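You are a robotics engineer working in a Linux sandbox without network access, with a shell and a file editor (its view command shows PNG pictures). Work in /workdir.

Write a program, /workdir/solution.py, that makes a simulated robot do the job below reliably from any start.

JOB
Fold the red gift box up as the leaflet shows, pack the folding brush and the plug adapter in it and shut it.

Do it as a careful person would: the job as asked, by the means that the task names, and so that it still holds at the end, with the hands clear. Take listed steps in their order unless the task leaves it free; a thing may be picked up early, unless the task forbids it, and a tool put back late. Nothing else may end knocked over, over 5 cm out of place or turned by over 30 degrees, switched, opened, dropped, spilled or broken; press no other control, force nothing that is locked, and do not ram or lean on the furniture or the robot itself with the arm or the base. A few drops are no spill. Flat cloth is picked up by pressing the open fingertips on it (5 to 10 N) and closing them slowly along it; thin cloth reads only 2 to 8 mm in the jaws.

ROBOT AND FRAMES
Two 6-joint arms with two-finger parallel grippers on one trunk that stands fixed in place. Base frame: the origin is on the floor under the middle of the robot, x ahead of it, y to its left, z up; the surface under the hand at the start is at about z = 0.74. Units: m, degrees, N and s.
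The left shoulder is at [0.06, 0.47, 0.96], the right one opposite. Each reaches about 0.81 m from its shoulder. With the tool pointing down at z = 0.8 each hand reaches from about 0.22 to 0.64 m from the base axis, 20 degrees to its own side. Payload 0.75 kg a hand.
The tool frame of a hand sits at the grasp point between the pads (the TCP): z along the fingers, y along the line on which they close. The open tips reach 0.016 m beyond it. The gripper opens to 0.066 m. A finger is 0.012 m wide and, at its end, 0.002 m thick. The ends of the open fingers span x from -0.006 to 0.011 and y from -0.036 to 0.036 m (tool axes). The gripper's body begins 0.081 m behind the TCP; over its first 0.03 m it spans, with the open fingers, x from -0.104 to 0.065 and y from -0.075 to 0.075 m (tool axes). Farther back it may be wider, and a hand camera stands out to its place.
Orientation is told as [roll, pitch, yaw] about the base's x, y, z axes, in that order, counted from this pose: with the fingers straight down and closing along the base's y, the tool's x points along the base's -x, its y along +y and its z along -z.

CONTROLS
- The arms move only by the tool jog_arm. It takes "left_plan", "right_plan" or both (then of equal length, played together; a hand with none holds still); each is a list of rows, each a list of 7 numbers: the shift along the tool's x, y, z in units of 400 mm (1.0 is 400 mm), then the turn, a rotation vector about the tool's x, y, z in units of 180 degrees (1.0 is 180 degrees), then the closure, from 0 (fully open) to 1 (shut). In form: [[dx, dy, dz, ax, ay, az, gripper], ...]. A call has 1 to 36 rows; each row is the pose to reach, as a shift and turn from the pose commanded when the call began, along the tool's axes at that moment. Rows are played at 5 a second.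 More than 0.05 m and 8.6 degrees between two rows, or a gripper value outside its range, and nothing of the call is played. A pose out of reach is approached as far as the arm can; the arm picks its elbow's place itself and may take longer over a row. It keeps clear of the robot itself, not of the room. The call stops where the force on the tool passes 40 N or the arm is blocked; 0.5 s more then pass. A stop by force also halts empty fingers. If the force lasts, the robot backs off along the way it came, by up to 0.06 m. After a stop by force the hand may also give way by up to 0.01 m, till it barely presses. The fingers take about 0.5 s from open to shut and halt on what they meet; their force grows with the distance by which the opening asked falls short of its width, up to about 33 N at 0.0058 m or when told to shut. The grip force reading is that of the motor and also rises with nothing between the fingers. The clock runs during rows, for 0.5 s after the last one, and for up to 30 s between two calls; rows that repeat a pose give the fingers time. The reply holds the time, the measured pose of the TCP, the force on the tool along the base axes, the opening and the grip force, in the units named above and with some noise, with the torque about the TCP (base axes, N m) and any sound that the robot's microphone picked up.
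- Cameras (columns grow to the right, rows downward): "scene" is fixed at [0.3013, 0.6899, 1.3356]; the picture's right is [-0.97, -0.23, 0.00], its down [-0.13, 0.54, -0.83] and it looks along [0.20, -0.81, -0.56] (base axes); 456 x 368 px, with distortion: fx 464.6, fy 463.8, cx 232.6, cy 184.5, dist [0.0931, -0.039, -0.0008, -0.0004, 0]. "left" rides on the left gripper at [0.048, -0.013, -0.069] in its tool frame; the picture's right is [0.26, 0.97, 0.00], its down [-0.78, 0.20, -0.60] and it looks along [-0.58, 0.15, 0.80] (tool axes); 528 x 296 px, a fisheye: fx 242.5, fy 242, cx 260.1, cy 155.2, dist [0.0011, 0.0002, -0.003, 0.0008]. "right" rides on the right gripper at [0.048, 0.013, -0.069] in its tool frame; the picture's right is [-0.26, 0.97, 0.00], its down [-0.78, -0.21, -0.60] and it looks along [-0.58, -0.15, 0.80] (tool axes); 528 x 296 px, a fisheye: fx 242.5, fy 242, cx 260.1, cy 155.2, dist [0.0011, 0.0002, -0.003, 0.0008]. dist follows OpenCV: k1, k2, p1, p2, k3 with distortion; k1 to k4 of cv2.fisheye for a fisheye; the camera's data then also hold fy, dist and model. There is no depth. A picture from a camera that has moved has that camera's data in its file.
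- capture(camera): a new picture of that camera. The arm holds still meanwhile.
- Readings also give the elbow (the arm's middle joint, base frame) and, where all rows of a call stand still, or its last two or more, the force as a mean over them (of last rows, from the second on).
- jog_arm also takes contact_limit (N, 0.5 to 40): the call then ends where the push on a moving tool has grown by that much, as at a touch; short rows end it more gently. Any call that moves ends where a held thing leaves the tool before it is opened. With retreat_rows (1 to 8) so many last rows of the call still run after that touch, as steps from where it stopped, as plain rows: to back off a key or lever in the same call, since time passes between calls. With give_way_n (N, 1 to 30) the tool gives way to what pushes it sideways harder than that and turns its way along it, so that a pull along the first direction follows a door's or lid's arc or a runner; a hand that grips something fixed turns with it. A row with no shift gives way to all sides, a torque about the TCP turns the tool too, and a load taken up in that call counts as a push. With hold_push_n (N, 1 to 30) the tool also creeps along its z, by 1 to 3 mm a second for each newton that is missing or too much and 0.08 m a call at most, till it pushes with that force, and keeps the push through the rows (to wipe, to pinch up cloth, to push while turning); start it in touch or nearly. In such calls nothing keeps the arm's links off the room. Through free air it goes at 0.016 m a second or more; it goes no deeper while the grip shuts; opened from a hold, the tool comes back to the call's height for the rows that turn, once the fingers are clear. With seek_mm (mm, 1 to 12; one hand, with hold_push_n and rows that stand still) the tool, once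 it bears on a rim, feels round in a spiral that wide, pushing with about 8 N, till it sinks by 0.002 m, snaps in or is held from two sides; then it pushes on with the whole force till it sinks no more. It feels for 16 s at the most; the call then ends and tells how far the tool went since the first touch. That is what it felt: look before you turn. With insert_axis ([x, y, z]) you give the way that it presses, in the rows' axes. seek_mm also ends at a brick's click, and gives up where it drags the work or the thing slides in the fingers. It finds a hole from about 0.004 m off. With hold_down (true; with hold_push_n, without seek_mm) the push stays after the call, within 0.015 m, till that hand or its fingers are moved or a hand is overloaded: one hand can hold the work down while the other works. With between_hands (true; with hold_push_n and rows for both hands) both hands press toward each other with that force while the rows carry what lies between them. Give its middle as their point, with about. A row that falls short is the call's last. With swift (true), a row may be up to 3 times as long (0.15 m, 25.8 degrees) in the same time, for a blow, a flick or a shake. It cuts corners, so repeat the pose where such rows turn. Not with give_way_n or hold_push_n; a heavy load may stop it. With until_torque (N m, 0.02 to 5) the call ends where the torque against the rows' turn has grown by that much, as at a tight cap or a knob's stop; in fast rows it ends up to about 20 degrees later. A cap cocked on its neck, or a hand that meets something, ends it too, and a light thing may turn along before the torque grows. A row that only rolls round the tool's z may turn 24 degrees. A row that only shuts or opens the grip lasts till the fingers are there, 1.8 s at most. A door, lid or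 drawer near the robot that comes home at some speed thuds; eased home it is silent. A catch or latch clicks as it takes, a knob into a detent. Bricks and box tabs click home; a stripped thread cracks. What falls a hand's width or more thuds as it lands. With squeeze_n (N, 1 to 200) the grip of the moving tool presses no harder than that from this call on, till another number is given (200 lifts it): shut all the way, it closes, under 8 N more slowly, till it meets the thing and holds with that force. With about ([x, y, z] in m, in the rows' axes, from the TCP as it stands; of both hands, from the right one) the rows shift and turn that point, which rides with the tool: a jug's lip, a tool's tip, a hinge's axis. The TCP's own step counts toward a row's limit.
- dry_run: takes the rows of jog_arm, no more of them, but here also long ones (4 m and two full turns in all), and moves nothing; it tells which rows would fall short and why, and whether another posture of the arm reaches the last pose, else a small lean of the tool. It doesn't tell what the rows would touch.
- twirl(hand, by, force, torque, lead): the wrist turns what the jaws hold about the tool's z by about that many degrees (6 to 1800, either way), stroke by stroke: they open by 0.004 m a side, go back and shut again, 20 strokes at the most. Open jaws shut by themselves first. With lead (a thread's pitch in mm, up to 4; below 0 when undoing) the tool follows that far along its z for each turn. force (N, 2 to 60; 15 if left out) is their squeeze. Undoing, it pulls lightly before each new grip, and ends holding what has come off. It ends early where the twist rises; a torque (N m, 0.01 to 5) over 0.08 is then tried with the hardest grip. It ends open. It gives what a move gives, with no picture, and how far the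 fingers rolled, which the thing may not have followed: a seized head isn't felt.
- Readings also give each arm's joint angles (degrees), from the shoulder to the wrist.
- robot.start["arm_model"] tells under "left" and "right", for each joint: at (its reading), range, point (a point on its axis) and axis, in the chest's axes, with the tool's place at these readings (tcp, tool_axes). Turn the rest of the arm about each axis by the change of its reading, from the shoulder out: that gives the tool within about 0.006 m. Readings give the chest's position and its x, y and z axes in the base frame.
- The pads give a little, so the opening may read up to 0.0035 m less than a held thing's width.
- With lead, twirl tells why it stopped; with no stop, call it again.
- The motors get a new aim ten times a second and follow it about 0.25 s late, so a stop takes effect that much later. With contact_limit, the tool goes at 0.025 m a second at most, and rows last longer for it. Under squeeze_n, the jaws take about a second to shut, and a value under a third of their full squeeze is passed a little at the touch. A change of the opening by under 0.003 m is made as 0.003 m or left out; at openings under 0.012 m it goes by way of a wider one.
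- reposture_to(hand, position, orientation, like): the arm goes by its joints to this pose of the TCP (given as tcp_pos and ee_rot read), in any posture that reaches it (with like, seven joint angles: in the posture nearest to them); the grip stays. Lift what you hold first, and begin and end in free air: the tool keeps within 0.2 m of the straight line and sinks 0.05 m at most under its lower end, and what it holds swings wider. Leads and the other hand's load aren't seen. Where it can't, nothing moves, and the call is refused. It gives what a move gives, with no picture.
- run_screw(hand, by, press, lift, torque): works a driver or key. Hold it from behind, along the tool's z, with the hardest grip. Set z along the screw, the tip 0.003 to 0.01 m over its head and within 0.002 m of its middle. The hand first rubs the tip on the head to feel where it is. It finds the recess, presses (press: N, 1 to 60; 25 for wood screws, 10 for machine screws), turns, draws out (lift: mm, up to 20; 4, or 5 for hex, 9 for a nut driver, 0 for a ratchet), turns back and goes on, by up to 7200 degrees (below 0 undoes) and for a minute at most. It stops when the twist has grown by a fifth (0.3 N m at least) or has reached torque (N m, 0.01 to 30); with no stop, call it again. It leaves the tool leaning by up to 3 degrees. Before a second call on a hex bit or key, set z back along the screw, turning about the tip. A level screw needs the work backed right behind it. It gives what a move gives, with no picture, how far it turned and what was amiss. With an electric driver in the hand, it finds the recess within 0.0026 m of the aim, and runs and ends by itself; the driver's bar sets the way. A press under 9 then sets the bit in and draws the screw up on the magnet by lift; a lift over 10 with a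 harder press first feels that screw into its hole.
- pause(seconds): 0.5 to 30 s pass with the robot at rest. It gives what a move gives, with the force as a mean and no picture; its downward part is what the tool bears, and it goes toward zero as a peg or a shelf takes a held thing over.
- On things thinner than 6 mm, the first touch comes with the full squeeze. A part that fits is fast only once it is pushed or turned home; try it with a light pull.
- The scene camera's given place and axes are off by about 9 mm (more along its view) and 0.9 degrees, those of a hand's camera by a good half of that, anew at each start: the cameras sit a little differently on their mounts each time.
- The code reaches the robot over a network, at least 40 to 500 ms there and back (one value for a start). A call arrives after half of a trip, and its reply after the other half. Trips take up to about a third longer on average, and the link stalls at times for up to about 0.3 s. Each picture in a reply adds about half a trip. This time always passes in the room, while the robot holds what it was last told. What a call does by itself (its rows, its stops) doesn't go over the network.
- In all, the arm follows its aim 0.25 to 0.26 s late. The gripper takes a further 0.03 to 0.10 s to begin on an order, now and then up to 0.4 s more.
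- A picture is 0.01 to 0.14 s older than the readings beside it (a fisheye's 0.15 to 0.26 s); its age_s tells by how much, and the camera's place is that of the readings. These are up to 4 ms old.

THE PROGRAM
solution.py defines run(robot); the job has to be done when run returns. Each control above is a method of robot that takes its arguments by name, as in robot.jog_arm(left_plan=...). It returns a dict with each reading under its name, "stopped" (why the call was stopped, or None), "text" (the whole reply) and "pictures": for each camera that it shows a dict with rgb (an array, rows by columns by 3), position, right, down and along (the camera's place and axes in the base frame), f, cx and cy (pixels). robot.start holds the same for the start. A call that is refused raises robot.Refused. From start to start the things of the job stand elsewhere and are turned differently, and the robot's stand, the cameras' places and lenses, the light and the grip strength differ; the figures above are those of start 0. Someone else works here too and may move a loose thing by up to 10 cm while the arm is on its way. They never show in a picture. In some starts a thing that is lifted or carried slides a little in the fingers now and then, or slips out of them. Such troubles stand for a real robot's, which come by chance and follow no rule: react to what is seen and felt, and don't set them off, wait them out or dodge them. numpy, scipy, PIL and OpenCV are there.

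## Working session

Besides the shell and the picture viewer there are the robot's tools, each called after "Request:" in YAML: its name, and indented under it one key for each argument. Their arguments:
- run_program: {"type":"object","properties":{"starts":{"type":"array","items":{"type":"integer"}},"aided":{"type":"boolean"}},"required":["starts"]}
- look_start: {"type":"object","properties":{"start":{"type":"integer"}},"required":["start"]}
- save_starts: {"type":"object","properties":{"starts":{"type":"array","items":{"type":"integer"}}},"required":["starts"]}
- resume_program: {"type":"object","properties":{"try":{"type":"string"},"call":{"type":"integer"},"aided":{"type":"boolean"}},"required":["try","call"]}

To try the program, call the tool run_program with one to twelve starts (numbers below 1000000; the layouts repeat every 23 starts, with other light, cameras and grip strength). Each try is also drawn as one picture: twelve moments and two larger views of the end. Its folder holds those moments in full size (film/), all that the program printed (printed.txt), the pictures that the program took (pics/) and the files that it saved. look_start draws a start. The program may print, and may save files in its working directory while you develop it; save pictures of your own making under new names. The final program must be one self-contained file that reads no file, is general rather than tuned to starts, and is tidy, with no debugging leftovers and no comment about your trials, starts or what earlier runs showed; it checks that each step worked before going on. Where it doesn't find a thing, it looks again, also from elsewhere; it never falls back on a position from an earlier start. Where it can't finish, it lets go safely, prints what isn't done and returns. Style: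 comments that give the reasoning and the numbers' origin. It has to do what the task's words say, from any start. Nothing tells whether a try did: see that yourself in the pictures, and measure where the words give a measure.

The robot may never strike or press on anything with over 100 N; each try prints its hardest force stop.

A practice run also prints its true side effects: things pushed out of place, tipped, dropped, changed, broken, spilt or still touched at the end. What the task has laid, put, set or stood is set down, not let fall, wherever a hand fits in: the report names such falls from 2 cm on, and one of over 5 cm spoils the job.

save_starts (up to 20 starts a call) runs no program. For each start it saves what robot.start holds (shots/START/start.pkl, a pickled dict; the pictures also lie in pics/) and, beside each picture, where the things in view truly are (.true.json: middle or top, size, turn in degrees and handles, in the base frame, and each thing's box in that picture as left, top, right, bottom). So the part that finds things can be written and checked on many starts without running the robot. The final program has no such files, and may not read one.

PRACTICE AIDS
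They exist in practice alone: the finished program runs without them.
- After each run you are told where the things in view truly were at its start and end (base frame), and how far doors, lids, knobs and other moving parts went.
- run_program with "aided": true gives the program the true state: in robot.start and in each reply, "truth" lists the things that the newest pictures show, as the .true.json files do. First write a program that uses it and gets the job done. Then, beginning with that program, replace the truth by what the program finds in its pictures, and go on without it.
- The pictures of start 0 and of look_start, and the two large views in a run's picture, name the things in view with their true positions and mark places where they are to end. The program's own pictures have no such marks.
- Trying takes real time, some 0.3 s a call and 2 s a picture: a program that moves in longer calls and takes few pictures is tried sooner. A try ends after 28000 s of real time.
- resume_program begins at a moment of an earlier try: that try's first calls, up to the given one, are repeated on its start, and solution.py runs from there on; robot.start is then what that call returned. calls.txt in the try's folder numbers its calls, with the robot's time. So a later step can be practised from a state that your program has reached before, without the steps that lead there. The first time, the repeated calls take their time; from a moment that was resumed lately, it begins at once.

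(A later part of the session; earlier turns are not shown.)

View /workdir/mont.png

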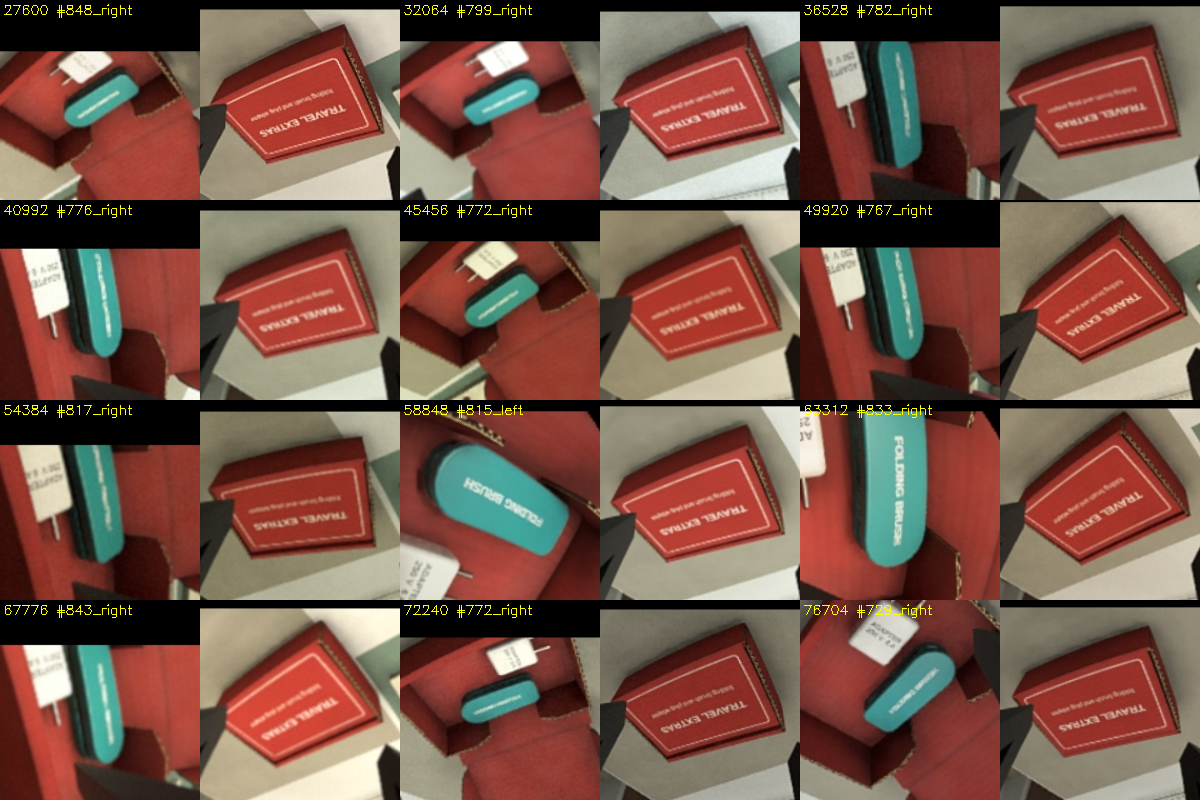

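Request:
run_program:
  starts: [29832,34296,38760,43224,47688,52152,56616,61080,65544,70008,74472]

```text
start 29832: the program ran to its end; ended at 1375 s after 810 calls; force stops 0; side effects: none; picture: runs/159_start29832/film.png
truly, at the start (base frame, m): red gift box middle [0.361, -0.077, 0.741], turned -28.0 degrees; folding brush middle [0.572, -0.182, 0.75], turned -164.0 degrees; red gift box inside top [0.362, -0.075, 0.743], turned -28.0 degrees; plug adapter middle [0.655, 0.159, 0.751], turned -44.0 degrees; red gift box right front ear middle [0.424, -0.214, 0.741], turned to -0.0 degrees (shut 90.0, open 0.0); red gift box front wall middle [0.316, -0.161, 0.741], turned to -0.0 degrees (shut 90.0, open 0.0); red gift box wall top middle [0.302, -0.189, 0.741], turned to -0.0 degrees (shut 90.0, open 0.0); red gift box inner wall middle [0.287, -0.217, 0.741], turned to -0.0 degrees (shut 90.0, open 0.0); red gift box right side middle [0.467, -0.132, 0.741], turned to -0.0 degrees (shut 90.0, open 0.0); red gift box left lid wing middle [0.353, 0.14, 0.741], turned to 0.0 degrees (shut 90.0, open 0.0); red gift box left back ear middle [0.298, 0.061, 0.741], turned to 0.0 degrees (shut 90.0, open 0.0); red gift box lid middle [0.447, 0.087, 0.741], turned to -0.0 degrees (shut 90.0, open 0.0); red gift box back wall middle [0.405, 0.008, 0.741], turned to -0.0 degrees (shut 90.0, open 0.0); red gift box left front ear middle [0.211, -0.103, 0.741], turned to -0.0 degrees (shut 90.0, open 0.0); red gift box right back ear middle [0.51, -0.05, 0.741], turned to 0.0 degrees (shut 90.0, open 0.0); red gift box left side middle [0.254, -0.021, 0.741], turned to -0.0 degrees (shut 90.0, open 0.0)
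truly, at the end (base frame, m): red gift box left lid wing middle [0.372, -0.036, 0.778], turned to 88.2 degrees (shut 90.0, open 0.0); red gift box left side middle [0.373, -0.04, 0.77], turned to 89.9 degrees (shut 90.0, open 0.0); red gift box right lid wing middle [0.402, 0.137, 0.778], turned to 88.2 degrees (shut 90.0, open 0.0); red gift box lid middle [0.384, 0.051, 0.799], turned to 89.6 degrees (shut 90.0, open 0.0); red gift box back wall middle [0.323, 0.062, 0.77], turned to 90.3 degrees (shut 90.0, open 0.0); red gift box right side middle [0.405, 0.14, 0.77], turned to 90.0 degrees (shut 90.0, open 0.0); red gift box wall top middle [0.451, 0.039, 0.799], turned to 82.6 degrees (shut 90.0, open 0.0); red gift box inner wall middle [0.447, 0.04, 0.771], turned to 96.7 degrees (shut 90.0, open 0.0); red gift box front wall middle [0.454, 0.038, 0.77], turned to 89.6 degrees (shut 90.0, open 0.0); short finger middle [0.515, 0.295, 0.76], turned -90.0 degrees; long finger middle [0.515, 0.345, 0.766], turned -90.0 degrees; long finger middle [0.565, 0.295, 0.766], turned -90.0 degrees; short finger middle [0.565, 0.345, 0.76], turned -90.0 degrees; long finger middle [0.615, 0.295, 0.766], turned -90.0 degrees; short finger middle [0.615, 0.345, 0.76], turned -90.0 degrees
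truly, parts that move: red gift box right front ear turns from 90 (shut) to 0 (open) degrees: -0 at the start, -34.9 to 150.4 on the way, 89.6 at the end; red gift box front wall turns from 90 (shut) to 0 (open) degrees: -0 at the start, -1.4 to 90.6 on the way, 89.6 at the end; red gift box wall top turns from 90 (shut) to 0 (open) degrees: -0 at the start, -0.1 to 98.4 on the way, 82.6 at the end; red gift box inner wall turns from 90 (shut) to 0 (open) degrees: -0 at the start, -0 to 109.2 on the way, 96.7 at the end; red gift box right side turns from 90 (shut) to 0 (open) degrees: -0 at the start, -0 to 150.5 on the way, 90 at the end; red gift box left lid wing turns from 90 (shut) to 0 (open) degrees: 0 at the start, 0 to 121 on the way, 88.2 at the end; red gift box left back ear turns from 90 (shut) to 0 (open) degrees: 0 at the start, -28.7 to 149.7 on the way, 89.9 at the end; red gift box lid turns from 90 (shut) to 0 (open) degrees: -0 at the start, -1.3 to 89.6 on the way, 89.6 at the end
The box is folded, packed and shut.

start 34296: the program ran to its end; ended at 1579 s after 802 calls; force stops 0; side effects: none; picture: runs/159_start34296/film.png
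truly, at the start (base frame, m): red gift box middle [0.337, -0.035, 0.741], turned -11.0 degrees; folding brush middle [0.621, 0.117, 0.75], turned 104.0 degrees; red gift box inside top [0.337, -0.033, 0.743], turned -11.0 degrees; plug adapter middle [0.577, -0.158, 0.751], turned 73.0 degrees; red gift box lid middle [0.372, 0.147, 0.741], turned to -0.0 degrees (shut 90.0, open 0.0); red gift box lid flap middle [0.389, 0.231, 0.741], turned to -0.0 degrees (shut 90.0, open 0.0); red gift box right lid wing middle [0.479, 0.129, 0.741], turned to 0.0 degrees (shut 90.0, open 0.0); red gift box back wall middle [0.355, 0.058, 0.741], turned to -0.0 degrees (shut 90.0, open 0.0); short finger middle [0.515, 0.245, 0.76], turned -90.0 degrees; red gift box left lid wing middle [0.267, 0.17, 0.741], turned to 0.0 degrees (shut 90.0, open 0.0); long finger middle [0.515, 0.295, 0.766], turned -90.0 degrees; red gift box right back ear middle [0.472, 0.033, 0.741], turned to 0.0 degrees (shut 90.0, open 0.0); long finger middle [0.565, 0.245, 0.766], turned -90.0 degrees; red gift box left back ear middle [0.237, 0.079, 0.741], turned to 0.0 degrees (shut 90.0, open 0.0); short finger middle [0.565, 0.295, 0.76], turned -90.0 degrees; long finger middle [0.615, 0.245, 0.766], turned -90.0 degrees
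truly, at the end (base frame, m): red gift box left lid wing middle [0.376, -0.035, 0.777], turned to 88.2 degrees (shut 90.0, open 0.0); red gift box left side middle [0.377, -0.04, 0.77], turned to 89.9 degrees (shut 90.0, open 0.0); red gift box right lid wing middle [0.409, 0.137, 0.777], turned to 88.1 degrees (shut 90.0, open 0.0); red gift box lid middle [0.389, 0.051, 0.798], turned to 90.3 degrees (shut 90.0, open 0.0); red gift box back wall middle [0.329, 0.063, 0.77], turned to 90.1 degrees (shut 90.0, open 0.0); red gift box right side middle [0.411, 0.14, 0.77], turned to 89.4 degrees (shut 90.0, open 0.0); red gift box wall top middle [0.457, 0.038, 0.799], turned to 81.9 degrees (shut 90.0, open 0.0); red gift box inner wall middle [0.453, 0.039, 0.771], turned to 97.3 degrees (shut 90.0, open 0.0); red gift box front wall middle [0.46, 0.038, 0.77], turned to 89.6 degrees (shut 90.0, open 0.0); short finger middle [0.515, 0.245, 0.76], turned -90.0 degrees; long finger middle [0.515, 0.295, 0.766], turned -90.0 degrees; long finger middle [0.565, 0.245, 0.766], turned -90.0 degrees; short finger middle [0.565, 0.295, 0.76], turned -90.0 degrees; long finger middle [0.615, 0.245, 0.766], turned -90.0 degrees; short finger middle [0.615, 0.295, 0.76], turned -90.0 degrees; diffuser bowl middle [0.615, 0.42, 0.796], turned -90.0 degrees
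truly, parts that move: red gift box lid turns from 90 (shut) to 0 (open) degrees: -0 at the start, -0.9 to 90.3 on the way, 90.3 at the end; red gift box lid flap turns from 90 (shut) to 0 (open) degrees: -0 at the start, -5.5 to 134.6 on the way, 89.9 at the end; red gift box right lid wing turns from 90 (shut) to 0 (open) degrees: 0 at the start, 0 to 126.8 on the way, 88.1 at the end; red gift box back wall turns from 90 (shut) to 0 (open) degrees: -0 at the start, -2 to 90.4 on the way, 90.1 at the end; red gift box left lid wing turns from 90 (shut) to 0 (open) degrees: 0 at the start, 0 to 137.2 on the way, 88.2 at the end; red gift box right back ear turns from 90 (shut) to 0 (open) degrees: 0 at the start, -19.4 to 148 on the way, 89.7 at the end; red gift box left back ear turns from 90 (shut) to 0 (open) degrees: 0 at the start, -35.4 to 149.8 on the way, 89.7 at the end; red gift box left side turns from 90 (shut) to 0 (open) degrees: -0 at the start, -0 to 150.5 on the way, 89.9 at the end
The box is folded, packed and shut.

start 38760: the program ran to its end; ended at 1577 s after 865 calls; force stops 0; side effects: none; picture: runs/159_start38760/film.png
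truly, at the start (base frame, m): red gift box middle [0.402, 0.045, 0.741], turned 35.0 degrees; folding brush middle [0.682, 0.152, 0.75], turned -130.0 degrees; red gift box inside top [0.401, 0.046, 0.743], turned 35.0 degrees; plug adapter middle [0.596, -0.168, 0.751], turned -72.0 degrees; red gift box right lid wing middle [0.381, 0.261, 0.741], turned to 0.0 degrees (shut 90.0, open 0.0); red gift box lid middle [0.294, 0.196, 0.741], turned to -0.0 degrees (shut 90.0, open 0.0); red gift box right back ear middle [0.446, 0.19, 0.741], turned to 0.0 degrees (shut 90.0, open 0.0); red gift box back wall middle [0.347, 0.123, 0.741], turned to -0.0 degrees (shut 90.0, open 0.0); short finger middle [0.515, 0.245, 0.76], turned -90.0 degrees; red gift box lid flap middle [0.245, 0.266, 0.741], turned to -0.0 degrees (shut 90.0, open 0.0); long finger middle [0.515, 0.295, 0.766], turned -90.0 degrees; red gift box right side middle [0.5, 0.114, 0.741], turned to -0.0 degrees (shut 90.0, open 0.0); long finger middle [0.565, 0.245, 0.766], turned -90.0 degrees; red gift box left lid wing middle [0.205, 0.136, 0.741], turned to 0.0 degrees (shut 90.0, open 0.0); red gift box left back ear middle [0.25, 0.051, 0.741], turned to 0.0 degrees (shut 90.0, open 0.0); short finger middle [0.565, 0.295, 0.76], turned -90.0 degrees
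truly, at the end (base frame, m): red gift box left lid wing middle [0.372, -0.036, 0.776], turned to 88.1 degrees (shut 90.0, open 0.0); red gift box left side middle [0.373, -0.04, 0.77], turned to 89.3 degrees (shut 90.0, open 0.0); red gift box right lid wing middle [0.401, 0.137, 0.777], turned to 88.2 degrees (shut 90.0, open 0.0); red gift box lid middle [0.384, 0.051, 0.798], turned to 90.6 degrees (shut 90.0, open 0.0); red gift box back wall middle [0.323, 0.062, 0.77], turned to 90.3 degrees (shut 90.0, open 0.0); red gift box right side middle [0.404, 0.141, 0.77], turned to 89.5 degrees (shut 90.0, open 0.0); red gift box wall top middle [0.451, 0.04, 0.799], turned to 81.6 degrees (shut 90.0, open 0.0); red gift box inner wall middle [0.447, 0.04, 0.771], turned to 97.6 degrees (shut 90.0, open 0.0); red gift box front wall middle [0.454, 0.039, 0.77], turned to 89.6 degrees (shut 90.0, open 0.0); short finger middle [0.515, 0.245, 0.76], turned -90.0 degrees; long finger middle [0.515, 0.295, 0.766], turned -90.0 degrees; long finger middle [0.565, 0.245, 0.766], turned -90.0 degrees; short finger middle [0.565, 0.295, 0.76], turned -90.0 degrees; long finger middle [0.615, 0.245, 0.766], turned -90.0 degrees; short finger middle [0.615, 0.295, 0.76], turned -90.0 degrees; diffuser bowl middle [0.615, 0.42, 0.796], turned -90.0 degrees
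truly, parts that move: red gift box right lid wing turns from 90 (shut) to 0 (open) degrees: 0 at the start, 0 to 123.9 on the way, 88.2 at the end; red gift box lid turns from 90 (shut) to 0 (open) degrees: -0 at the start, -1.3 to 90.6 on the way, 90.6 at the end; red gift box right back ear turns from 90 (shut) to 0 (open) degrees: 0 at the start, -38.9 to 148 on the way, 89.8 at the end; red gift box back wall turns from 90 (shut) to 0 (open) degrees: -0 at the start, -1.1 to 90.4 on the way, 90.3 at the end; red gift box lid flap turns from 90 (shut) to 0 (open) degrees: -0 at the start, -5.2 to 133 on the way, 89.7 at the end; red gift box right side turns from 90 (shut) to 0 (open) degrees: -0 at the start, -0 to 151.6 on the way, 89.5 at the end; red gift box left lid wing turns from 90 (shut) to 0 (open) degrees: 0 at the start, 0 to 125.6 on the way, 88.1 at the end; red gift box left back ear turns from 90 (shut) to 0 (open) degrees: 0 at the start, -30.5 to 148.3 on the way, 89.8 at the end
Starting the step over: the folding brush lies where no hand can move it.
The box is folded, packed and shut.

start 43224: the program ran to its end; ended at 1508 s after 801 calls; force stops 0; side effects: none; picture: runs/159_start43224/film.png
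truly, at the start (base frame, m): red gift box middle [0.305, -0.032, 0.741], turned -29.0 degrees; folding brush middle [0.476, -0.124, 0.75], turned 62.0 degrees; red gift box inside top [0.306, -0.031, 0.743], turned -29.0 degrees; plug adapter middle [0.576, -0.07, 0.751], turned 127.0 degrees; red gift box left back ear middle [0.245, 0.107, 0.742], turned to 0.0 degrees (shut 90.0, open 0.0); red gift box right front ear middle [0.366, -0.171, 0.741], turned to -0.0 degrees (shut 90.0, open 0.0); red gift box back wall middle [0.351, 0.051, 0.741], turned to -0.0 degrees (shut 90.0, open 0.0); red gift box wall top middle [0.244, -0.143, 0.741], turned to 0.0 degrees (shut 90.0, open 0.0); red gift box front wall middle [0.259, -0.116, 0.741], turned to -0.0 degrees (shut 90.0, open 0.0); red gift box inner wall middle [0.229, -0.171, 0.741], turned to 0.0 degrees (shut 90.0, open 0.0); red gift box left side middle [0.2, 0.026, 0.741], turned to -0.0 degrees (shut 90.0, open 0.0); red gift box left lid wing middle [0.301, 0.185, 0.742], turned to 0.0 degrees (shut 90.0, open 0.0); red gift box lid middle [0.395, 0.13, 0.742], turned to 0.0 degrees (shut 90.0, open 0.0); red gift box right side middle [0.41, -0.09, 0.741], turned to -0.0 degrees (shut 90.0, open 0.0); red gift box left front ear middle [0.155, -0.055, 0.741], turned to -0.0 degrees (shut 90.0, open 0.0); red gift box right back ear middle [0.455, -0.009, 0.742], turned to 0.0 degrees (shut 90.0, open 0.0)
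truly, at the end (base frame, m): red gift box left lid wing middle [0.379, -0.033, 0.778], turned to 88.2 degrees (shut 90.0, open 0.0); red gift box left side middle [0.381, -0.037, 0.77], turned to 89.9 degrees (shut 90.0, open 0.0); red gift box left back ear middle [0.325, 0.004, 0.77], turned to 89.6 degrees (shut 90.0, open 0.0); red gift box lid middle [0.394, 0.054, 0.799], turned to 90.5 degrees (shut 90.0, open 0.0); red gift box right lid wing middle [0.414, 0.139, 0.778], turned to 88.2 degrees (shut 90.0, open 0.0); red gift box back wall middle [0.334, 0.066, 0.77], turned to 89.3 degrees (shut 90.0, open 0.0); red gift box right side middle [0.418, 0.142, 0.77], turned to 89.8 degrees (shut 90.0, open 0.0); red gift box wall top middle [0.462, 0.04, 0.799], turned to 81.2 degrees (shut 90.0, open 0.0); red gift box inner wall middle [0.458, 0.041, 0.771], turned to 98.0 degrees (shut 90.0, open 0.0); short finger middle [0.465, 0.245, 0.76], turned -90.0 degrees; red gift box front wall middle [0.465, 0.039, 0.77], turned to 89.6 degrees (shut 90.0, open 0.0); long finger middle [0.465, 0.295, 0.766], turned -90.0 degrees; long finger middle [0.515, 0.245, 0.766], turned -90.0 degrees; short finger middle [0.515, 0.295, 0.76], turned -90.0 degrees; long finger middle [0.565, 0.245, 0.766], turned -90.0 degrees; short finger middle [0.565, 0.295, 0.76], turned -90.0 degrees
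truly, parts that move: red gift box left back ear turns from 90 (shut) to 0 (open) degrees: 0 at the start, -34.8 to 150.2 on the way, 89.6 at the end; red gift box right front ear turns from 90 (shut) to 0 (open) degrees: -0 at the start, -32 to 149.8 on the way, 89.6 at the end; red gift box back wall turns from 90 (shut) to 0 (open) degrees: -0 at the start, -2.5 to 90.4 on the way, 89.3 at the end; red gift box wall top turns from 90 (shut) to 0 (open) degrees: 0 at the start, -0.1 to 98.4 on the way, 81.2 at the end; red gift box front wall turns from 90 (shut) to 0 (open) degrees: -0 at the start, -0 to 90.6 on the way, 89.6 at the end; red gift box inner wall turns from 90 (shut) to 0 (open) degrees: 0 at the start, -0.1 to 107.7 on the way, 98 at the end; red gift box left side turns from 90 (shut) to 0 (open) degrees: -0 at the start, -0 to 150.4 on the way, 89.9 at the end; red gift box left lid wing turns from 90 (shut) to 0 (open) degrees: 0 at the start, 0 to 134.1 on the way, 88.2 at the end
The box is folded, packed and shut.

start 47688: the program ran to its end; ended at 1471 s after 842 calls; force stops 0; side effects: none; picture: runs/159_start47688/film.png
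truly, at the start (base frame, m): red gift box middle [0.32, -0.137, 0.741], turned -17.0 degrees; folding brush middle [0.612, 0.048, 0.75], turned 28.0 degrees; red gift box inside top [0.321, -0.135, 0.743], turned -17.0 degrees; plug adapter middle [0.554, -0.162, 0.751], turned 149.0 degrees; lamp lens middle [0.437, 0.685, 0.753], turned -90.0 degrees; medium roller middle [0.509, 0.684, 0.771], turned -90.0 degrees; heat dial middle [0.437, 0.746, 0.748], turned -50.0 degrees; air baffle middle [0.47, 0.585, 0.752], turned -90.0 degrees; small roller middle [0.509, 0.746, 0.771], turned -90.0 degrees; small roller middle [0.437, 0.809, 0.771], turned -90.0 degrees; center button middle [0.45, 0.505, 0.749], turned -90.0 degrees; medium roller middle [0.509, 0.809, 0.771], turned -90.0 degrees; large roller middle [0.581, 0.684, 0.771], turned -90.0 degrees; red gift box right front ear middle [0.408, -0.261, 0.741], turned to -0.0 degrees (shut 90.0, open 0.0); red gift box inner wall middle [0.274, -0.289, 0.741], turned to -0.0 degrees (shut 90.0, open 0.0); red gift box wall top middle [0.283, -0.259, 0.741], turned to -0.0 degrees (shut 90.0, open 0.0)
truly, at the end (base frame, m): red gift box left lid wing middle [0.392, -0.036, 0.777], turned to 88.2 degrees (shut 90.0, open 0.0); red gift box right back ear middle [0.353, 0.121, 0.77], turned to 89.7 degrees (shut 90.0, open 0.0); red gift box left side middle [0.393, -0.04, 0.77], turned to 89.5 degrees (shut 90.0, open 0.0); red gift box right lid wing middle [0.418, 0.137, 0.777], turned to 88.1 degrees (shut 90.0, open 0.0); red gift box lid middle [0.402, 0.051, 0.798], turned to 90.5 degrees (shut 90.0, open 0.0); red gift box back wall middle [0.341, 0.06, 0.77], turned to 90.0 degrees (shut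 90.0, open 0.0); red gift box right side middle [0.42, 0.141, 0.77], turned to 89.2 degrees (shut 90.0, open 0.0); red gift box wall top middle [0.469, 0.041, 0.799], turned to 80.9 degrees (shut 90.0, open 0.0); short finger middle [0.465, 0.245, 0.76], turned -90.0 degrees; red gift box inner wall middle [0.466, 0.041, 0.771], turned to 98.3 degrees (shut 90.0, open 0.0); red gift box front wall middle [0.473, 0.04, 0.77], turned to 89.6 degrees (shut 90.0, open 0.0); long finger middle [0.465, 0.295, 0.766], turned -90.0 degrees; long finger middle [0.515, 0.245, 0.766], turned -90.0 degrees; short finger middle [0.515, 0.295, 0.76], turned -90.0 degrees; long finger middle [0.565, 0.245, 0.766], turned -90.0 degrees; short finger middle [0.565, 0.295, 0.76], turned -90.0 degrees
truly, parts that move: red gift box right front ear turns from 90 (shut) to 0 (open) degrees: -0 at the start, -19.4 to 150.2 on the way, 89.6 at the end; red gift box inner wall turns from 90 (shut) to 0 (open) degrees: -0 at the start, -0 to 108.7 on the way, 98.3 at the end; red gift box wall top turns from 90 (shut) to 0 (open) degrees: -0 at the start, -0.1 to 98.4 on the way, 80.9 at the end; red gift box front wall turns from 90 (shut) to 0 (open) degrees: -0 at the start, -0 to 90.5 on the way, 89.6 at the end; red gift box left front ear turns from 90 (shut) to 0 (open) degrees: -0 at the start, -34.4 to 149.8 on the way, 89.6 at the end; red gift box left side turns from 90 (shut) to 0 (open) degrees: -0 at the start, -0 to 150.3 on the way, 89.5 at the end; red gift box right side turns from 90 (shut) to 0 (open) degrees: -0 at the start, -0 to 145.1 on the way, 89.2 at the end; red gift box back wall turns from 90 (shut) to 0 (open) degrees: -0 at the start, -2.1 to 90.4 on the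 way, 90 at the end
The box is folded, packed and shut.

start 52152: the program ran to its end; ended at 1618 s after 818 calls; force stops 0; side effects: none; picture: runs/159_start52152/film.png
truly, at the start (base frame, m): red gift box middle [0.302, -0.042, 0.741], turned -10.0 degrees; folding brush middle [0.585, 0.053, 0.75], turned -45.0 degrees; red gift box inside top [0.302, -0.041, 0.743], turned -10.0 degrees; plug adapter middle [0.584, -0.211, 0.751], turned 41.0 degrees; lamp lens middle [0.437, 0.685, 0.753], turned -90.0 degrees; heat dial middle [0.437, 0.746, 0.748], turned -50.0 degrees; medium roller middle [0.509, 0.684, 0.771], turned -90.0 degrees; small roller middle [0.509, 0.746, 0.771], turned -90.0 degrees; air baffle middle [0.47, 0.585, 0.752], turned -90.0 degrees; medium roller middle [0.509, 0.809, 0.771], turned -90.0 degrees; center button middle [0.45, 0.505, 0.749], turned -90.0 degrees; red gift box right front ear middle [0.405, -0.154, 0.741], turned to -0.0 degrees (shut 90.0, open 0.0); large roller middle [0.581, 0.684, 0.771], turned -90.0 degrees; large roller middle [0.581, 0.746, 0.771], turned -90.0 degrees; pin tub middle [0.427, 0.892, 0.757], turned -90.0 degrees; red gift box inner wall middle [0.276, -0.199, 0.741], turned to -0.0 degrees (shut 90.0, open 0.0)
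truly, at the end (base frame, m): red gift box left lid wing middle [0.369, -0.019, 0.777], turned to 88.2 degrees (shut 90.0, open 0.0); red gift box left side middle [0.371, -0.024, 0.77], turned to 89.6 degrees (shut 90.0, open 0.0); red gift box left back ear middle [0.313, 0.015, 0.77], turned to 89.6 degrees (shut 90.0, open 0.0); red gift box right lid wing middle [0.397, 0.154, 0.777], turned to 88.1 degrees (shut 90.0, open 0.0); red gift box lid middle [0.38, 0.068, 0.798], turned to 91.2 degrees (shut 90.0, open 0.0); red gift box back wall middle [0.32, 0.077, 0.77], turned to 89.2 degrees (shut 90.0, open 0.0); red gift box right side middle [0.4, 0.157, 0.77], turned to 89.4 degrees (shut 90.0, open 0.0); red gift box wall top middle [0.449, 0.057, 0.799], turned to 82.4 degrees (shut 90.0, open 0.0); red gift box inner wall middle [0.445, 0.057, 0.771], turned to 96.8 degrees (shut 90.0, open 0.0); red gift box front wall middle [0.452, 0.056, 0.77], turned to 89.6 degrees (shut 90.0, open 0.0); short finger middle [0.465, 0.245, 0.76], turned -90.0 degrees; long finger middle [0.465, 0.295, 0.766], turned -90.0 degrees; long finger middle [0.515, 0.245, 0.766], turned -90.0 degrees; short finger middle [0.515, 0.295, 0.76], turned -90.0 degrees; long finger middle [0.565, 0.245, 0.766], turned -90.0 degrees; short finger middle [0.565, 0.295, 0.76], turned -90.0 degrees
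truly, parts that move: red gift box right front ear turns from 90 (shut) to 0 (open) degrees: -0 at the start, -18.6 to 149.7 on the way, 89.6 at the end; red gift box inner wall turns from 90 (shut) to 0 (open) degrees: -0 at the start, -0 to 109.6 on the way, 96.8 at the end; red gift box front wall turns from 90 (shut) to 0 (open) degrees: -0 at the start, -0.9 to 90.5 on the way, 89.6 at the end; red gift box wall top turns from 90 (shut) to 0 (open) degrees: -0 at the start, -0.1 to 98.5 on the way, 82.4 at the end; red gift box left front ear turns from 90 (shut) to 0 (open) degrees: -0 at the start, -27.8 to 149.9 on the way, 89.6 at the end; red gift box left side turns from 90 (shut) to 0 (open) degrees: -0 at the start, -0 to 148.5 on the way, 89.6 at the end; red gift box left lid wing turns from 90 (shut) to 0 (open) degrees: 0 at the start, 0 to 123.9 on the way, 88.2 at the end; red gift box left back ear turns from 90 (shut) to 0 (open) degrees: 0 at the start, -28.1 to 148.7 on the way, 89.6 at the end
The box is folded, packed and shut.

start 56616: the program ran to its end; ended at 1716 s after 802 calls; force stops 0; side effects: none; picture: runs/159_start56616/film.png
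truly, at the start (base frame, m): red gift box middle [0.382, -0.111, 0.741], turned 7.0 degrees; folding brush middle [0.607, -0.176, 0.75], turned -72.0 degrees; red gift box inside top [0.382, -0.109, 0.743], turned 7.0 degrees; plug adapter middle [0.583, -0.069, 0.751], turned 84.0 degrees; red gift box lid middle [0.36, 0.073, 0.741], turned to -0.0 degrees (shut 90.0, open 0.0); red gift box back wall middle [0.37, -0.016, 0.741], turned to -0.0 degrees (shut 90.0, open 0.0); red gift box left lid wing middle [0.252, 0.063, 0.741], turned to 0.0 degrees (shut 90.0, open 0.0); red gift box lid flap middle [0.349, 0.158, 0.741], turned to -0.0 degrees (shut 90.0, open 0.0); red gift box right lid wing middle [0.466, 0.09, 0.741], turned to 0.0 degrees (shut 90.0, open 0.0); red gift box left back ear middle [0.252, -0.033, 0.741], turned to 0.0 degrees (shut 90.0, open 0.0); red gift box right back ear middle [0.49, -0.004, 0.741], turned to 0.0 degrees (shut 90.0, open 0.0); short finger middle [0.465, 0.195, 0.76], turned -90.0 degrees; red gift box wall top middle [0.398, -0.237, 0.741], turned to -0.0 degrees (shut 90.0, open 0.0); red gift box front wall middle [0.394, -0.205, 0.741], turned to -0.0 degrees (shut 90.0, open 0.0); red gift box inner wall middle [0.401, -0.268, 0.741], turned to -0.0 degrees (shut 90.0, open 0.0); red gift box left front ear middle [0.274, -0.217, 0.741], turned to -0.0 degrees (shut 90.0, open 0.0)
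truly, at the end (base frame, m): red gift box left lid wing middle [0.368, -0.011, 0.776], turned to 88.2 degrees (shut 90.0, open 0.0); red gift box left side middle [0.369, -0.015, 0.77], turned to 89.9 degrees (shut 90.0, open 0.0); red gift box right lid wing middle [0.397, 0.162, 0.776], turned to 88.2 degrees (shut 90.0, open 0.0); red gift box lid middle [0.38, 0.076, 0.797], turned to 90.8 degrees (shut 90.0, open 0.0); red gift box back wall middle [0.319, 0.086, 0.77], turned to 90.2 degrees (shut 90.0, open 0.0); red gift box right side middle [0.399, 0.166, 0.77], turned to 89.5 degrees (shut 90.0, open 0.0); red gift box wall top middle [0.447, 0.065, 0.799], turned to 81.4 degrees (shut 90.0, open 0.0); red gift box inner wall middle [0.443, 0.066, 0.771], turned to 97.8 degrees (shut 90.0, open 0.0); red gift box front wall middle [0.45, 0.065, 0.77], turned to 89.6 degrees (shut 90.0, open 0.0); short finger middle [0.465, 0.195, 0.76], turned -90.0 degrees; long finger middle [0.465, 0.245, 0.766], turned -90.0 degrees; long finger middle [0.515, 0.195, 0.766], turned -90.0 degrees; short finger middle [0.515, 0.245, 0.76], turned -90.0 degrees; long finger middle [0.565, 0.195, 0.766], turned -90.0 degrees; short finger middle [0.565, 0.245, 0.76], turned -90.0 degrees; diffuser bowl middle [0.565, 0.37, 0.796], turned -90.0 degrees
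truly, parts that move: red gift box lid turns from 90 (shut) to 0 (open) degrees: -0 at the start, -1.5 to 90.8 on the way, 90.8 at the end; red gift box back wall turns from 90 (shut) to 0 (open) degrees: -0 at the start, -1.8 to 90.4 on the way, 90.2 at the end; red gift box left lid wing turns from 90 (shut) to 0 (open) degrees: 0 at the start, 0 to 124.2 on the way, 88.2 at the end; red gift box lid flap turns from 90 (shut) to 0 (open) degrees: -0 at the start, -4.8 to 121.4 on the way, 89.5 at the end; red gift box right lid wing turns from 90 (shut) to 0 (open) degrees: 0 at the start, 0 to 135.7 on the way, 88.2 at the end; red gift box left back ear turns from 90 (shut) to 0 (open) degrees: 0 at the start, -34 to 149.4 on the way, 89.8 at the end; red gift box right back ear turns from 90 (shut) to 0 (open) degrees: 0 at the start, -19.5 to 148.6 on the way, 89.8 at the end; red gift box wall top turns from 90 (shut) to 0 (open) degrees: -0 at the start, -0 to 98.5 on the way, 81.4 at the end
The box is folded, packed and shut.

start 61080: the program ran to its end; ended at 1533 s after 839 calls; force stops 0; side effects: none; picture: runs/159_start61080/film.png
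truly, at the start (base frame, m): red gift box middle [0.376, -0.085, 0.741], turned 27.0 degrees; folding brush middle [0.601, 0.094, 0.75], turned 125.0 degrees; red gift box inside top [0.375, -0.083, 0.743], turned 27.0 degrees; plug adapter middle [0.628, -0.046, 0.751], turned -91.0 degrees; red gift box left front ear middle [0.31, -0.221, 0.741], turned to -0.0 degrees (shut 90.0, open 0.0); red gift box front wall middle [0.419, -0.17, 0.741], turned to -0.0 degrees (shut 90.0, open 0.0); red gift box wall top middle [0.433, -0.198, 0.741], turned to -0.0 degrees (shut 90.0, open 0.0); red gift box inner wall middle [0.447, -0.227, 0.741], turned to -0.0 degrees (shut 90.0, open 0.0); red gift box left side middle [0.269, -0.138, 0.741], turned to -0.0 degrees (shut 90.0, open 0.0); lamp lens middle [0.487, 0.735, 0.753], turned -90.0 degrees; heat dial middle [0.487, 0.796, 0.748], turned -50.0 degrees; small roller middle [0.487, 0.859, 0.771], turned -90.0 degrees; medium roller middle [0.559, 0.734, 0.771], turned -90.0 degrees; red gift box right front ear middle [0.525, -0.114, 0.741], turned to -0.0 degrees (shut 90.0, open 0.0); air baffle middle [0.52, 0.635, 0.752], turned -90.0 degrees; red gift box left back ear middle [0.227, -0.056, 0.741], turned to 0.0 degrees (shut 90.0, open 0.0)
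truly, at the end (base frame, m): red gift box left lid wing middle [0.368, -0.037, 0.778], turned to 88.1 degrees (shut 90.0, open 0.0); red gift box left side middle [0.369, -0.041, 0.77], turned to 89.4 degrees (shut 90.0, open 0.0); red gift box left back ear middle [0.312, 0.0, 0.77], turned to 89.6 degrees (shut 90.0, open 0.0); red gift box lid middle [0.382, 0.05, 0.799], turned to 89.9 degrees (shut 90.0, open 0.0); red gift box right lid wing middle [0.403, 0.135, 0.778], turned to 88.2 degrees (shut 90.0, open 0.0); red gift box back wall middle [0.322, 0.062, 0.77], turned to 90.0 degrees (shut 90.0, open 0.0); red gift box right side middle [0.406, 0.138, 0.77], turned to 89.5 degrees (shut 90.0, open 0.0); red gift box wall top middle [0.449, 0.036, 0.799], turned to 80.5 degrees (shut 90.0, open 0.0); red gift box lid flap middle [0.442, 0.037, 0.775], turned to 90.3 degrees (shut 90.0, open 0.0); red gift box inner wall middle [0.446, 0.037, 0.772], turned to 98.6 degrees (shut 90.0, open 0.0); red gift box front wall middle [0.453, 0.035, 0.77], turned to 89.6 degrees (shut 90.0, open 0.0); short finger middle [0.515, 0.295, 0.76], turned -90.0 degrees; long finger middle [0.515, 0.345, 0.766], turned -90.0 degrees; long finger middle [0.565, 0.295, 0.766], turned -90.0 degrees; short finger middle [0.565, 0.345, 0.76], turned -90.0 degrees; long finger middle [0.615, 0.295, 0.766], turned -90.0 degrees
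truly, parts that move: red gift box left front ear turns from 90 (shut) to 0 (open) degrees: -0 at the start, -29.5 to 149.5 on the way, 89.6 at the end; red gift box front wall turns from 90 (shut) to 0 (open) degrees: -0 at the start, -0.1 to 90.5 on the way, 89.6 at the end; red gift box wall top turns from 90 (shut) to 0 (open) degrees: -0 at the start, -0.2 to 98.4 on the way, 80.5 at the end; red gift box inner wall turns from 90 (shut) to 0 (open) degrees: -0 at the start, -0 to 110.1 on the way, 98.6 at the end; red gift box left side turns from 90 (shut) to 0 (open) degrees: -0 at the start, -0 to 149 on the way, 89.4 at the end; red gift box right front ear turns from 90 (shut) to 0 (open) degrees: -0 at the start, -40.7 to 150.4 on the way, 89.6 at the end; red gift box left back ear turns from 90 (shut) to 0 (open) degrees: 0 at the start, -29.8 to 149 on the way, 89.6 at the end; red gift box back wall turns from 90 (shut) to 0 (open) degrees: -0 at the start, -1.2 to 90.4 on the way, 90 at the end
The box is folded, packed and shut.

start 65544: the program ran to its end; ended at 1839 s after 815 calls; force stops 0; side effects: none; picture: runs/159_start65544/film.png
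truly, at the start (base frame, m): red gift box middle [0.411, 0.047, 0.741], turned 20.0 degrees; folding brush middle [0.616, 0.161, 0.75], turned 63.0 degrees; red gift box inside top [0.411, 0.048, 0.743], turned 20.0 degrees; plug adapter middle [0.621, -0.147, 0.751], turned -102.0 degrees; lamp lens middle [0.487, 0.735, 0.753], turned -90.0 degrees; small roller middle [0.487, 0.859, 0.771], turned -90.0 degrees; heat dial middle [0.487, 0.797, 0.748], turned -50.0 degrees; medium roller middle [0.559, 0.735, 0.771], turned -90.0 degrees; small roller middle [0.559, 0.797, 0.771], turned -90.0 degrees; air baffle middle [0.52, 0.635, 0.752], turned -90.0 degrees; pin tub middle [0.477, 0.943, 0.757], turned -90.0 degrees; medium roller middle [0.559, 0.859, 0.771], turned -90.0 degrees; center button middle [0.5, 0.555, 0.749], turned -90.0 degrees; large roller middle [0.631, 0.735, 0.771], turned -90.0 degrees; large roller middle [0.631, 0.797, 0.771], turned -90.0 degrees; small roller middle [0.631, 0.859, 0.771], turned -90.0 degrees
truly, at the end (base frame, m): red gift box left lid wing middle [0.396, -0.075, 0.776], turned to 88.2 degrees (shut 90.0, open 0.0); red gift box right lid wing middle [0.401, 0.1, 0.776], turned to 88.2 degrees (shut 90.0, open 0.0); red gift box left side middle [0.398, -0.08, 0.77], turned to 89.4 degrees (shut 90.0, open 0.0); red gift box right side middle [0.403, 0.104, 0.77], turned to 89.6 degrees (shut 90.0, open 0.0); red gift box lid middle [0.396, 0.012, 0.797], turned to 91.3 degrees (shut 90.0, open 0.0); red gift box back wall middle [0.334, 0.014, 0.77], turned to 90.1 degrees (shut 90.0, open 0.0); red gift box wall top middle [0.464, 0.01, 0.799], turned to 82.4 degrees (shut 90.0, open 0.0); red gift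 box inner wall middle [0.46, 0.011, 0.771], turned to 96.9 degrees (shut 90.0, open 0.0); red gift box front wall middle [0.467, 0.01, 0.77], turned to 89.6 degrees (shut 90.0, open 0.0); short finger middle [0.515, 0.295, 0.76], turned -90.0 degrees; long finger middle [0.515, 0.345, 0.766], turned -90.0 degrees; long finger middle [0.565, 0.295, 0.766], turned -90.0 degrees; short finger middle [0.565, 0.345, 0.76], turned -90.0 degrees; long finger middle [0.615, 0.295, 0.766], turned -90.0 degrees; short finger middle [0.615, 0.345, 0.76], turned -90.0 degrees
truly, parts that move: red gift box left lid wing turns from 90 (shut) to 0 (open) degrees: 0 at the start, 0 to 131.8 on the way, 88.2 at the end; red gift box lid turns from 90 (shut) to 0 (open) degrees: -0 at the start, -1.2 to 91.3 on the way, 91.3 at the end; red gift box lid flap turns from 90 (shut) to 0 (open) degrees: -0 at the start, -4.9 to 133.1 on the way, 89 at the end; red gift box left back ear turns from 90 (shut) to 0 (open) degrees: 0 at the start, -28.8 to 148.2 on the way, 89.7 at the end; red gift box back wall turns from 90 (shut) to 0 (open) degrees: -0 at the start, -1.2 to 90.4 on the way, 90.1 at the end; red gift box right lid wing turns from 90 (shut) to 0 (open) degrees: 0 at the start, 0 to 134.6 on the way, 88.2 at the end; red gift box left side turns from 90 (shut) to 0 (open) degrees: -0 at the start, -0 to 148.8 on the way, 89.4 at the end; red gift box right back ear turns from 90 (shut) to 0 (open) degrees: 0 at the start, -41 to 147.6 on the way, 89.7 at the end
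Starting the step over: the panel did not stand up between the fingers.
The box is folded, packed and shut.

start 70008: the program ran to its end; ended at 1776 s after 855 calls; force stops 0; side effects: none; picture: runs/159_start70008/film.png
truly, at the start (base frame, m): red gift box middle [0.427, -0.163, 0.741], turned 29.0 degrees; folding brush middle [0.594, 0.051, 0.75], turned 10.0 degrees; red gift box inside top [0.427, -0.162, 0.743], turned 29.0 degrees; plug adapter middle [0.693, -0.238, 0.751], turned 168.0 degrees; red gift box front wall middle [0.473, -0.247, 0.741], turned to -0.0 degrees (shut 90.0, open 0.0); red gift box wall top middle [0.489, -0.275, 0.741], turned to -0.0 degrees (shut 90.0, open 0.0); red gift box inner wall middle [0.504, -0.302, 0.741], turned to -0.0 degrees (shut 90.0, open 0.0); red gift box left front ear middle [0.367, -0.302, 0.741], turned to -0.0 degrees (shut 90.0, open 0.0); red gift box lid flap middle [0.298, 0.074, 0.741], turned to -0.0 degrees (shut 90.0, open 0.0); red gift box lid middle [0.339, -0.001, 0.741], turned to -0.0 degrees (shut 90.0, open 0.0); red gift box left side middle [0.322, -0.221, 0.741], turned to -0.0 degrees (shut 90.0, open 0.0); red gift box right lid wing middle [0.432, 0.054, 0.741], turned to 0.0 degrees (shut 90.0, open 0.0); red gift box right front ear middle [0.577, -0.187, 0.741], turned to -0.0 degrees (shut 90.0, open 0.0); red gift box back wall middle [0.382, -0.08, 0.741], turned to -0.0 degrees (shut 90.0, open 0.0); red gift box right side middle [0.533, -0.106, 0.741], turned to -0.0 degrees (shut 90.0, open 0.0); red gift box left lid wing middle [0.242, -0.05, 0.741], turned to 0.0 degrees (shut 90.0, open 0.0)
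truly, at the end (base frame, m): red gift box left lid wing middle [0.382, -0.034, 0.775], turned to 88.2 degrees (shut 90.0, open 0.0); red gift box left side middle [0.384, -0.038, 0.77], turned to 89.5 degrees (shut 90.0, open 0.0); red gift box right lid wing middle [0.41, 0.139, 0.775], turned to 88.2 degrees (shut 90.0, open 0.0); red gift box lid middle [0.394, 0.053, 0.796], turned to 92.2 degrees (shut 90.0, open 0.0); red gift box back wall middle [0.333, 0.063, 0.77], turned to 90.2 degrees (shut 90.0, open 0.0); red gift box right side middle [0.414, 0.143, 0.77], turned to 89.5 degrees (shut 90.0, open 0.0); red gift box wall top middle [0.462, 0.042, 0.799], turned to 80.6 degrees (shut 90.0, open 0.0); red gift box inner wall middle [0.458, 0.043, 0.772], turned to 98.6 degrees (shut 90.0, open 0.0); red gift box front wall middle [0.465, 0.042, 0.77], turned to 89.6 degrees (shut 90.0, open 0.0); short finger middle [0.515, 0.195, 0.76], turned -90.0 degrees; long finger middle [0.515, 0.245, 0.766], turned -90.0 degrees; long finger middle [0.565, 0.195, 0.766], turned -90.0 degrees; short finger middle [0.565, 0.245, 0.76], turned -90.0 degrees; long finger middle [0.615, 0.195, 0.766], turned -90.0 degrees; short finger middle [0.615, 0.245, 0.76], turned -90.0 degrees; diffuser bowl middle [0.615, 0.37, 0.796], turned -90.0 degrees
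truly, parts that move: red gift box front wall turns from 90 (shut) to 0 (open) degrees: -0 at the start, -0 to 90.6 on the way, 89.6 at the end; red gift box wall top turns from 90 (shut) to 0 (open) degrees: -0 at the start, -0.1 to 98.5 on the way, 80.6 at the end; red gift box inner wall turns from 90 (shut) to 0 (open) degrees: -0 at the start, -0 to 113.6 on the way, 98.6 at the end; red gift box left front ear turns from 90 (shut) to 0 (open) degrees: -0 at the start, -40.8 to 149.5 on the way, 89.6 at the end; red gift box lid flap turns from 90 (shut) to 0 (open) degrees: -0 at the start, -5.1 to 132.2 on the way, 88.1 at the end; red gift box lid turns from 90 (shut) to 0 (open) degrees: -0 at the start, -1.5 to 92.2 on the way, 92.2 at the end; red gift box left side turns from 90 (shut) to 0 (open) degrees: -0 at the start, -0 to 151.9 on the way, 89.5 at the end; red gift box right lid wing turns from 90 (shut) to 0 (open) degrees: 0 at the start, 0 to 128.7 on the way, 88.2 at the end
The box is folded, packed and shut.

start 74472: the program ran to its end; ended at 1567 s after 802 calls; force stops 0; side effects: none; picture: runs/159_start74472/film.png
truly, at the start (base frame, m): red gift box middle [0.293, -0.144, 0.741], turned -26.0 degrees; folding brush middle [0.576, -0.116, 0.75], turned -120.0 degrees; red gift box inside top [0.294, -0.142, 0.743], turned -26.0 degrees; plug adapter middle [0.543, -0.233, 0.751], turned -168.0 degrees; red gift box lid middle [0.374, 0.023, 0.741], turned to -0.0 degrees (shut 90.0, open 0.0); red gift box back wall middle [0.335, -0.058, 0.741], turned to -0.0 degrees (shut 90.0, open 0.0); red gift box left lid wing middle [0.278, 0.073, 0.741], turned to 0.0 degrees (shut 90.0, open 0.0);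 red gift box lid flap middle [0.411, 0.1, 0.741], turned to -0.0 degrees (shut 90.0, open 0.0); red gift box left back ear middle [0.226, -0.008, 0.741], turned to 0.0 degrees (shut 90.0, open 0.0); red gift box right lid wing middle [0.473, -0.021, 0.741], turned to 0.0 degrees (shut 90.0, open 0.0); red gift box right back ear middle [0.442, -0.112, 0.741], turned to 0.0 degrees (shut 90.0, open 0.0); red gift box left side middle [0.185, -0.091, 0.741], turned to -0.0 degrees (shut 90.0, open 0.0); red gift box right side middle [0.402, -0.196, 0.741], turned to -0.0 degrees (shut 90.0, open 0.0); red gift box right front ear middle [0.361, -0.279, 0.741], turned to -0.0 degrees (shut 90.0, open 0.0); red gift box front wall middle [0.252, -0.229, 0.741], turned to -0.0 degrees (shut 90.0, open 0.0); long finger middle [0.465, 0.295, 0.766], turned -90.0 degrees
truly, at the end (base frame, m): red gift box left lid wing middle [0.374, -0.015, 0.776], turned to 88.2 degrees (shut 90.0, open 0.0); red gift box left side middle [0.375, -0.02, 0.77], turned to 89.6 degrees (shut 90.0, open 0.0); red gift box right lid wing middle [0.401, 0.158, 0.776], turned to 88.2 degrees (shut 90.0, open 0.0); red gift box lid middle [0.385, 0.072, 0.797], turned to 91.0 degrees (shut 90.0, open 0.0); red gift box back wall middle [0.324, 0.081, 0.77], turned to 90.0 degrees (shut 90.0, open 0.0); red gift box right side middle [0.404, 0.161, 0.77], turned to 90.0 degrees (shut 90.0, open 0.0); red gift box wall top middle [0.452, 0.061, 0.799], turned to 82.2 degrees (shut 90.0, open 0.0); red gift box inner wall middle [0.448, 0.062, 0.771], turned to 97.0 degrees (shut 90.0, open 0.0); red gift box front wall middle [0.455, 0.061, 0.77], turned to 89.6 degrees (shut 90.0, open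 0.0); short finger middle [0.465, 0.245, 0.76], turned -90.0 degrees; long finger middle [0.465, 0.295, 0.766], turned -90.0 degrees; long finger middle [0.515, 0.245, 0.766], turned -90.0 degrees; short finger middle [0.515, 0.295, 0.76], turned -90.0 degrees; long finger middle [0.565, 0.245, 0.766], turned -90.0 degrees; short finger middle [0.565, 0.295, 0.76], turned -90.0 degrees; diffuser bowl middle [0.565, 0.42, 0.796], turned -90.0 degrees
truly, parts that move: red gift box lid turns from 90 (shut) to 0 (open) degrees: -0 at the start, -2.1 to 91 on the way, 91 at the end; red gift box back wall turns from 90 (shut) to 0 (open) degrees: -0 at the start, -1.7 to 90.4 on the way, 90 at the end; red gift box left lid wing turns from 90 (shut) to 0 (open) degrees: 0 at the start, 0 to 121.4 on the way, 88.2 at the end; red gift box lid flap turns from 90 (shut) to 0 (open) degrees: -0 at the start, -4.5 to 121.9 on the way, 89.2 at the end; red gift box left back ear turns from 90 (shut) to 0 (open) degrees: 0 at the start, -35.9 to 150.1 on the way, 89.6 at the end; red gift box right lid wing turns from 90 (shut) to 0 (open) degrees: 0 at the start, 0 to 126.2 on the way, 88.2 at the end; red gift box right back ear turns from 90 (shut) to 0 (open) degrees: 0 at the start, -40.1 to 149.6 on the way, 89.6 at the end; red gift box left side turns from 90 (shut) to 0 (open) degrees: -0 at the start, -0 to 150.7 on the way, 89.6 at the end
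The box is folded, packed and shut.
```

```bash
cd /workdir && python mont.py 159 && cmp solution.py final_v6.py && sed -n 1,20p solution.py && grep -n -i "start [0-9]\|trial\|\brun [0-9]\|debug\|OPT\b\|truth\|earlier" solution.py; awk 'length>120' solution.py | wc -l; grep -n "print(" solution.py
```

```text
"""Fold the red gift box as its leaflet shows, pack the folding brush and the plug adapter, and shut it.

The flat blank first serves as a target to calibrate both arms and their cameras. From then on a
model of the box is fitted to the hands' pictures after every step: it tells where the box is
and how each crease stands, and so whether the step worked or has to be repeated.
"""
import re
from collections import namedtuple
from heapq import heappop, heappush
from itertools import islice, product

import cv2
import numpy as np
from scipy.optimize import least_squares
from scipy.spatial.transform import Rotation

# ---------------------------------------------------------------- geometry
# Poses are 4x4 matrices in metres; most helpers also take stacks of them.

X, Y, Z = np.eye(3)
0
1629:                print(f"Starting the step over: {trouble}.")
2570:        print("The box is folded, packed and shut.")
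2573:        print(f"Giving up: {trouble}. Not done: {'; '.join(stage[0] for stage in todo)}.")
```

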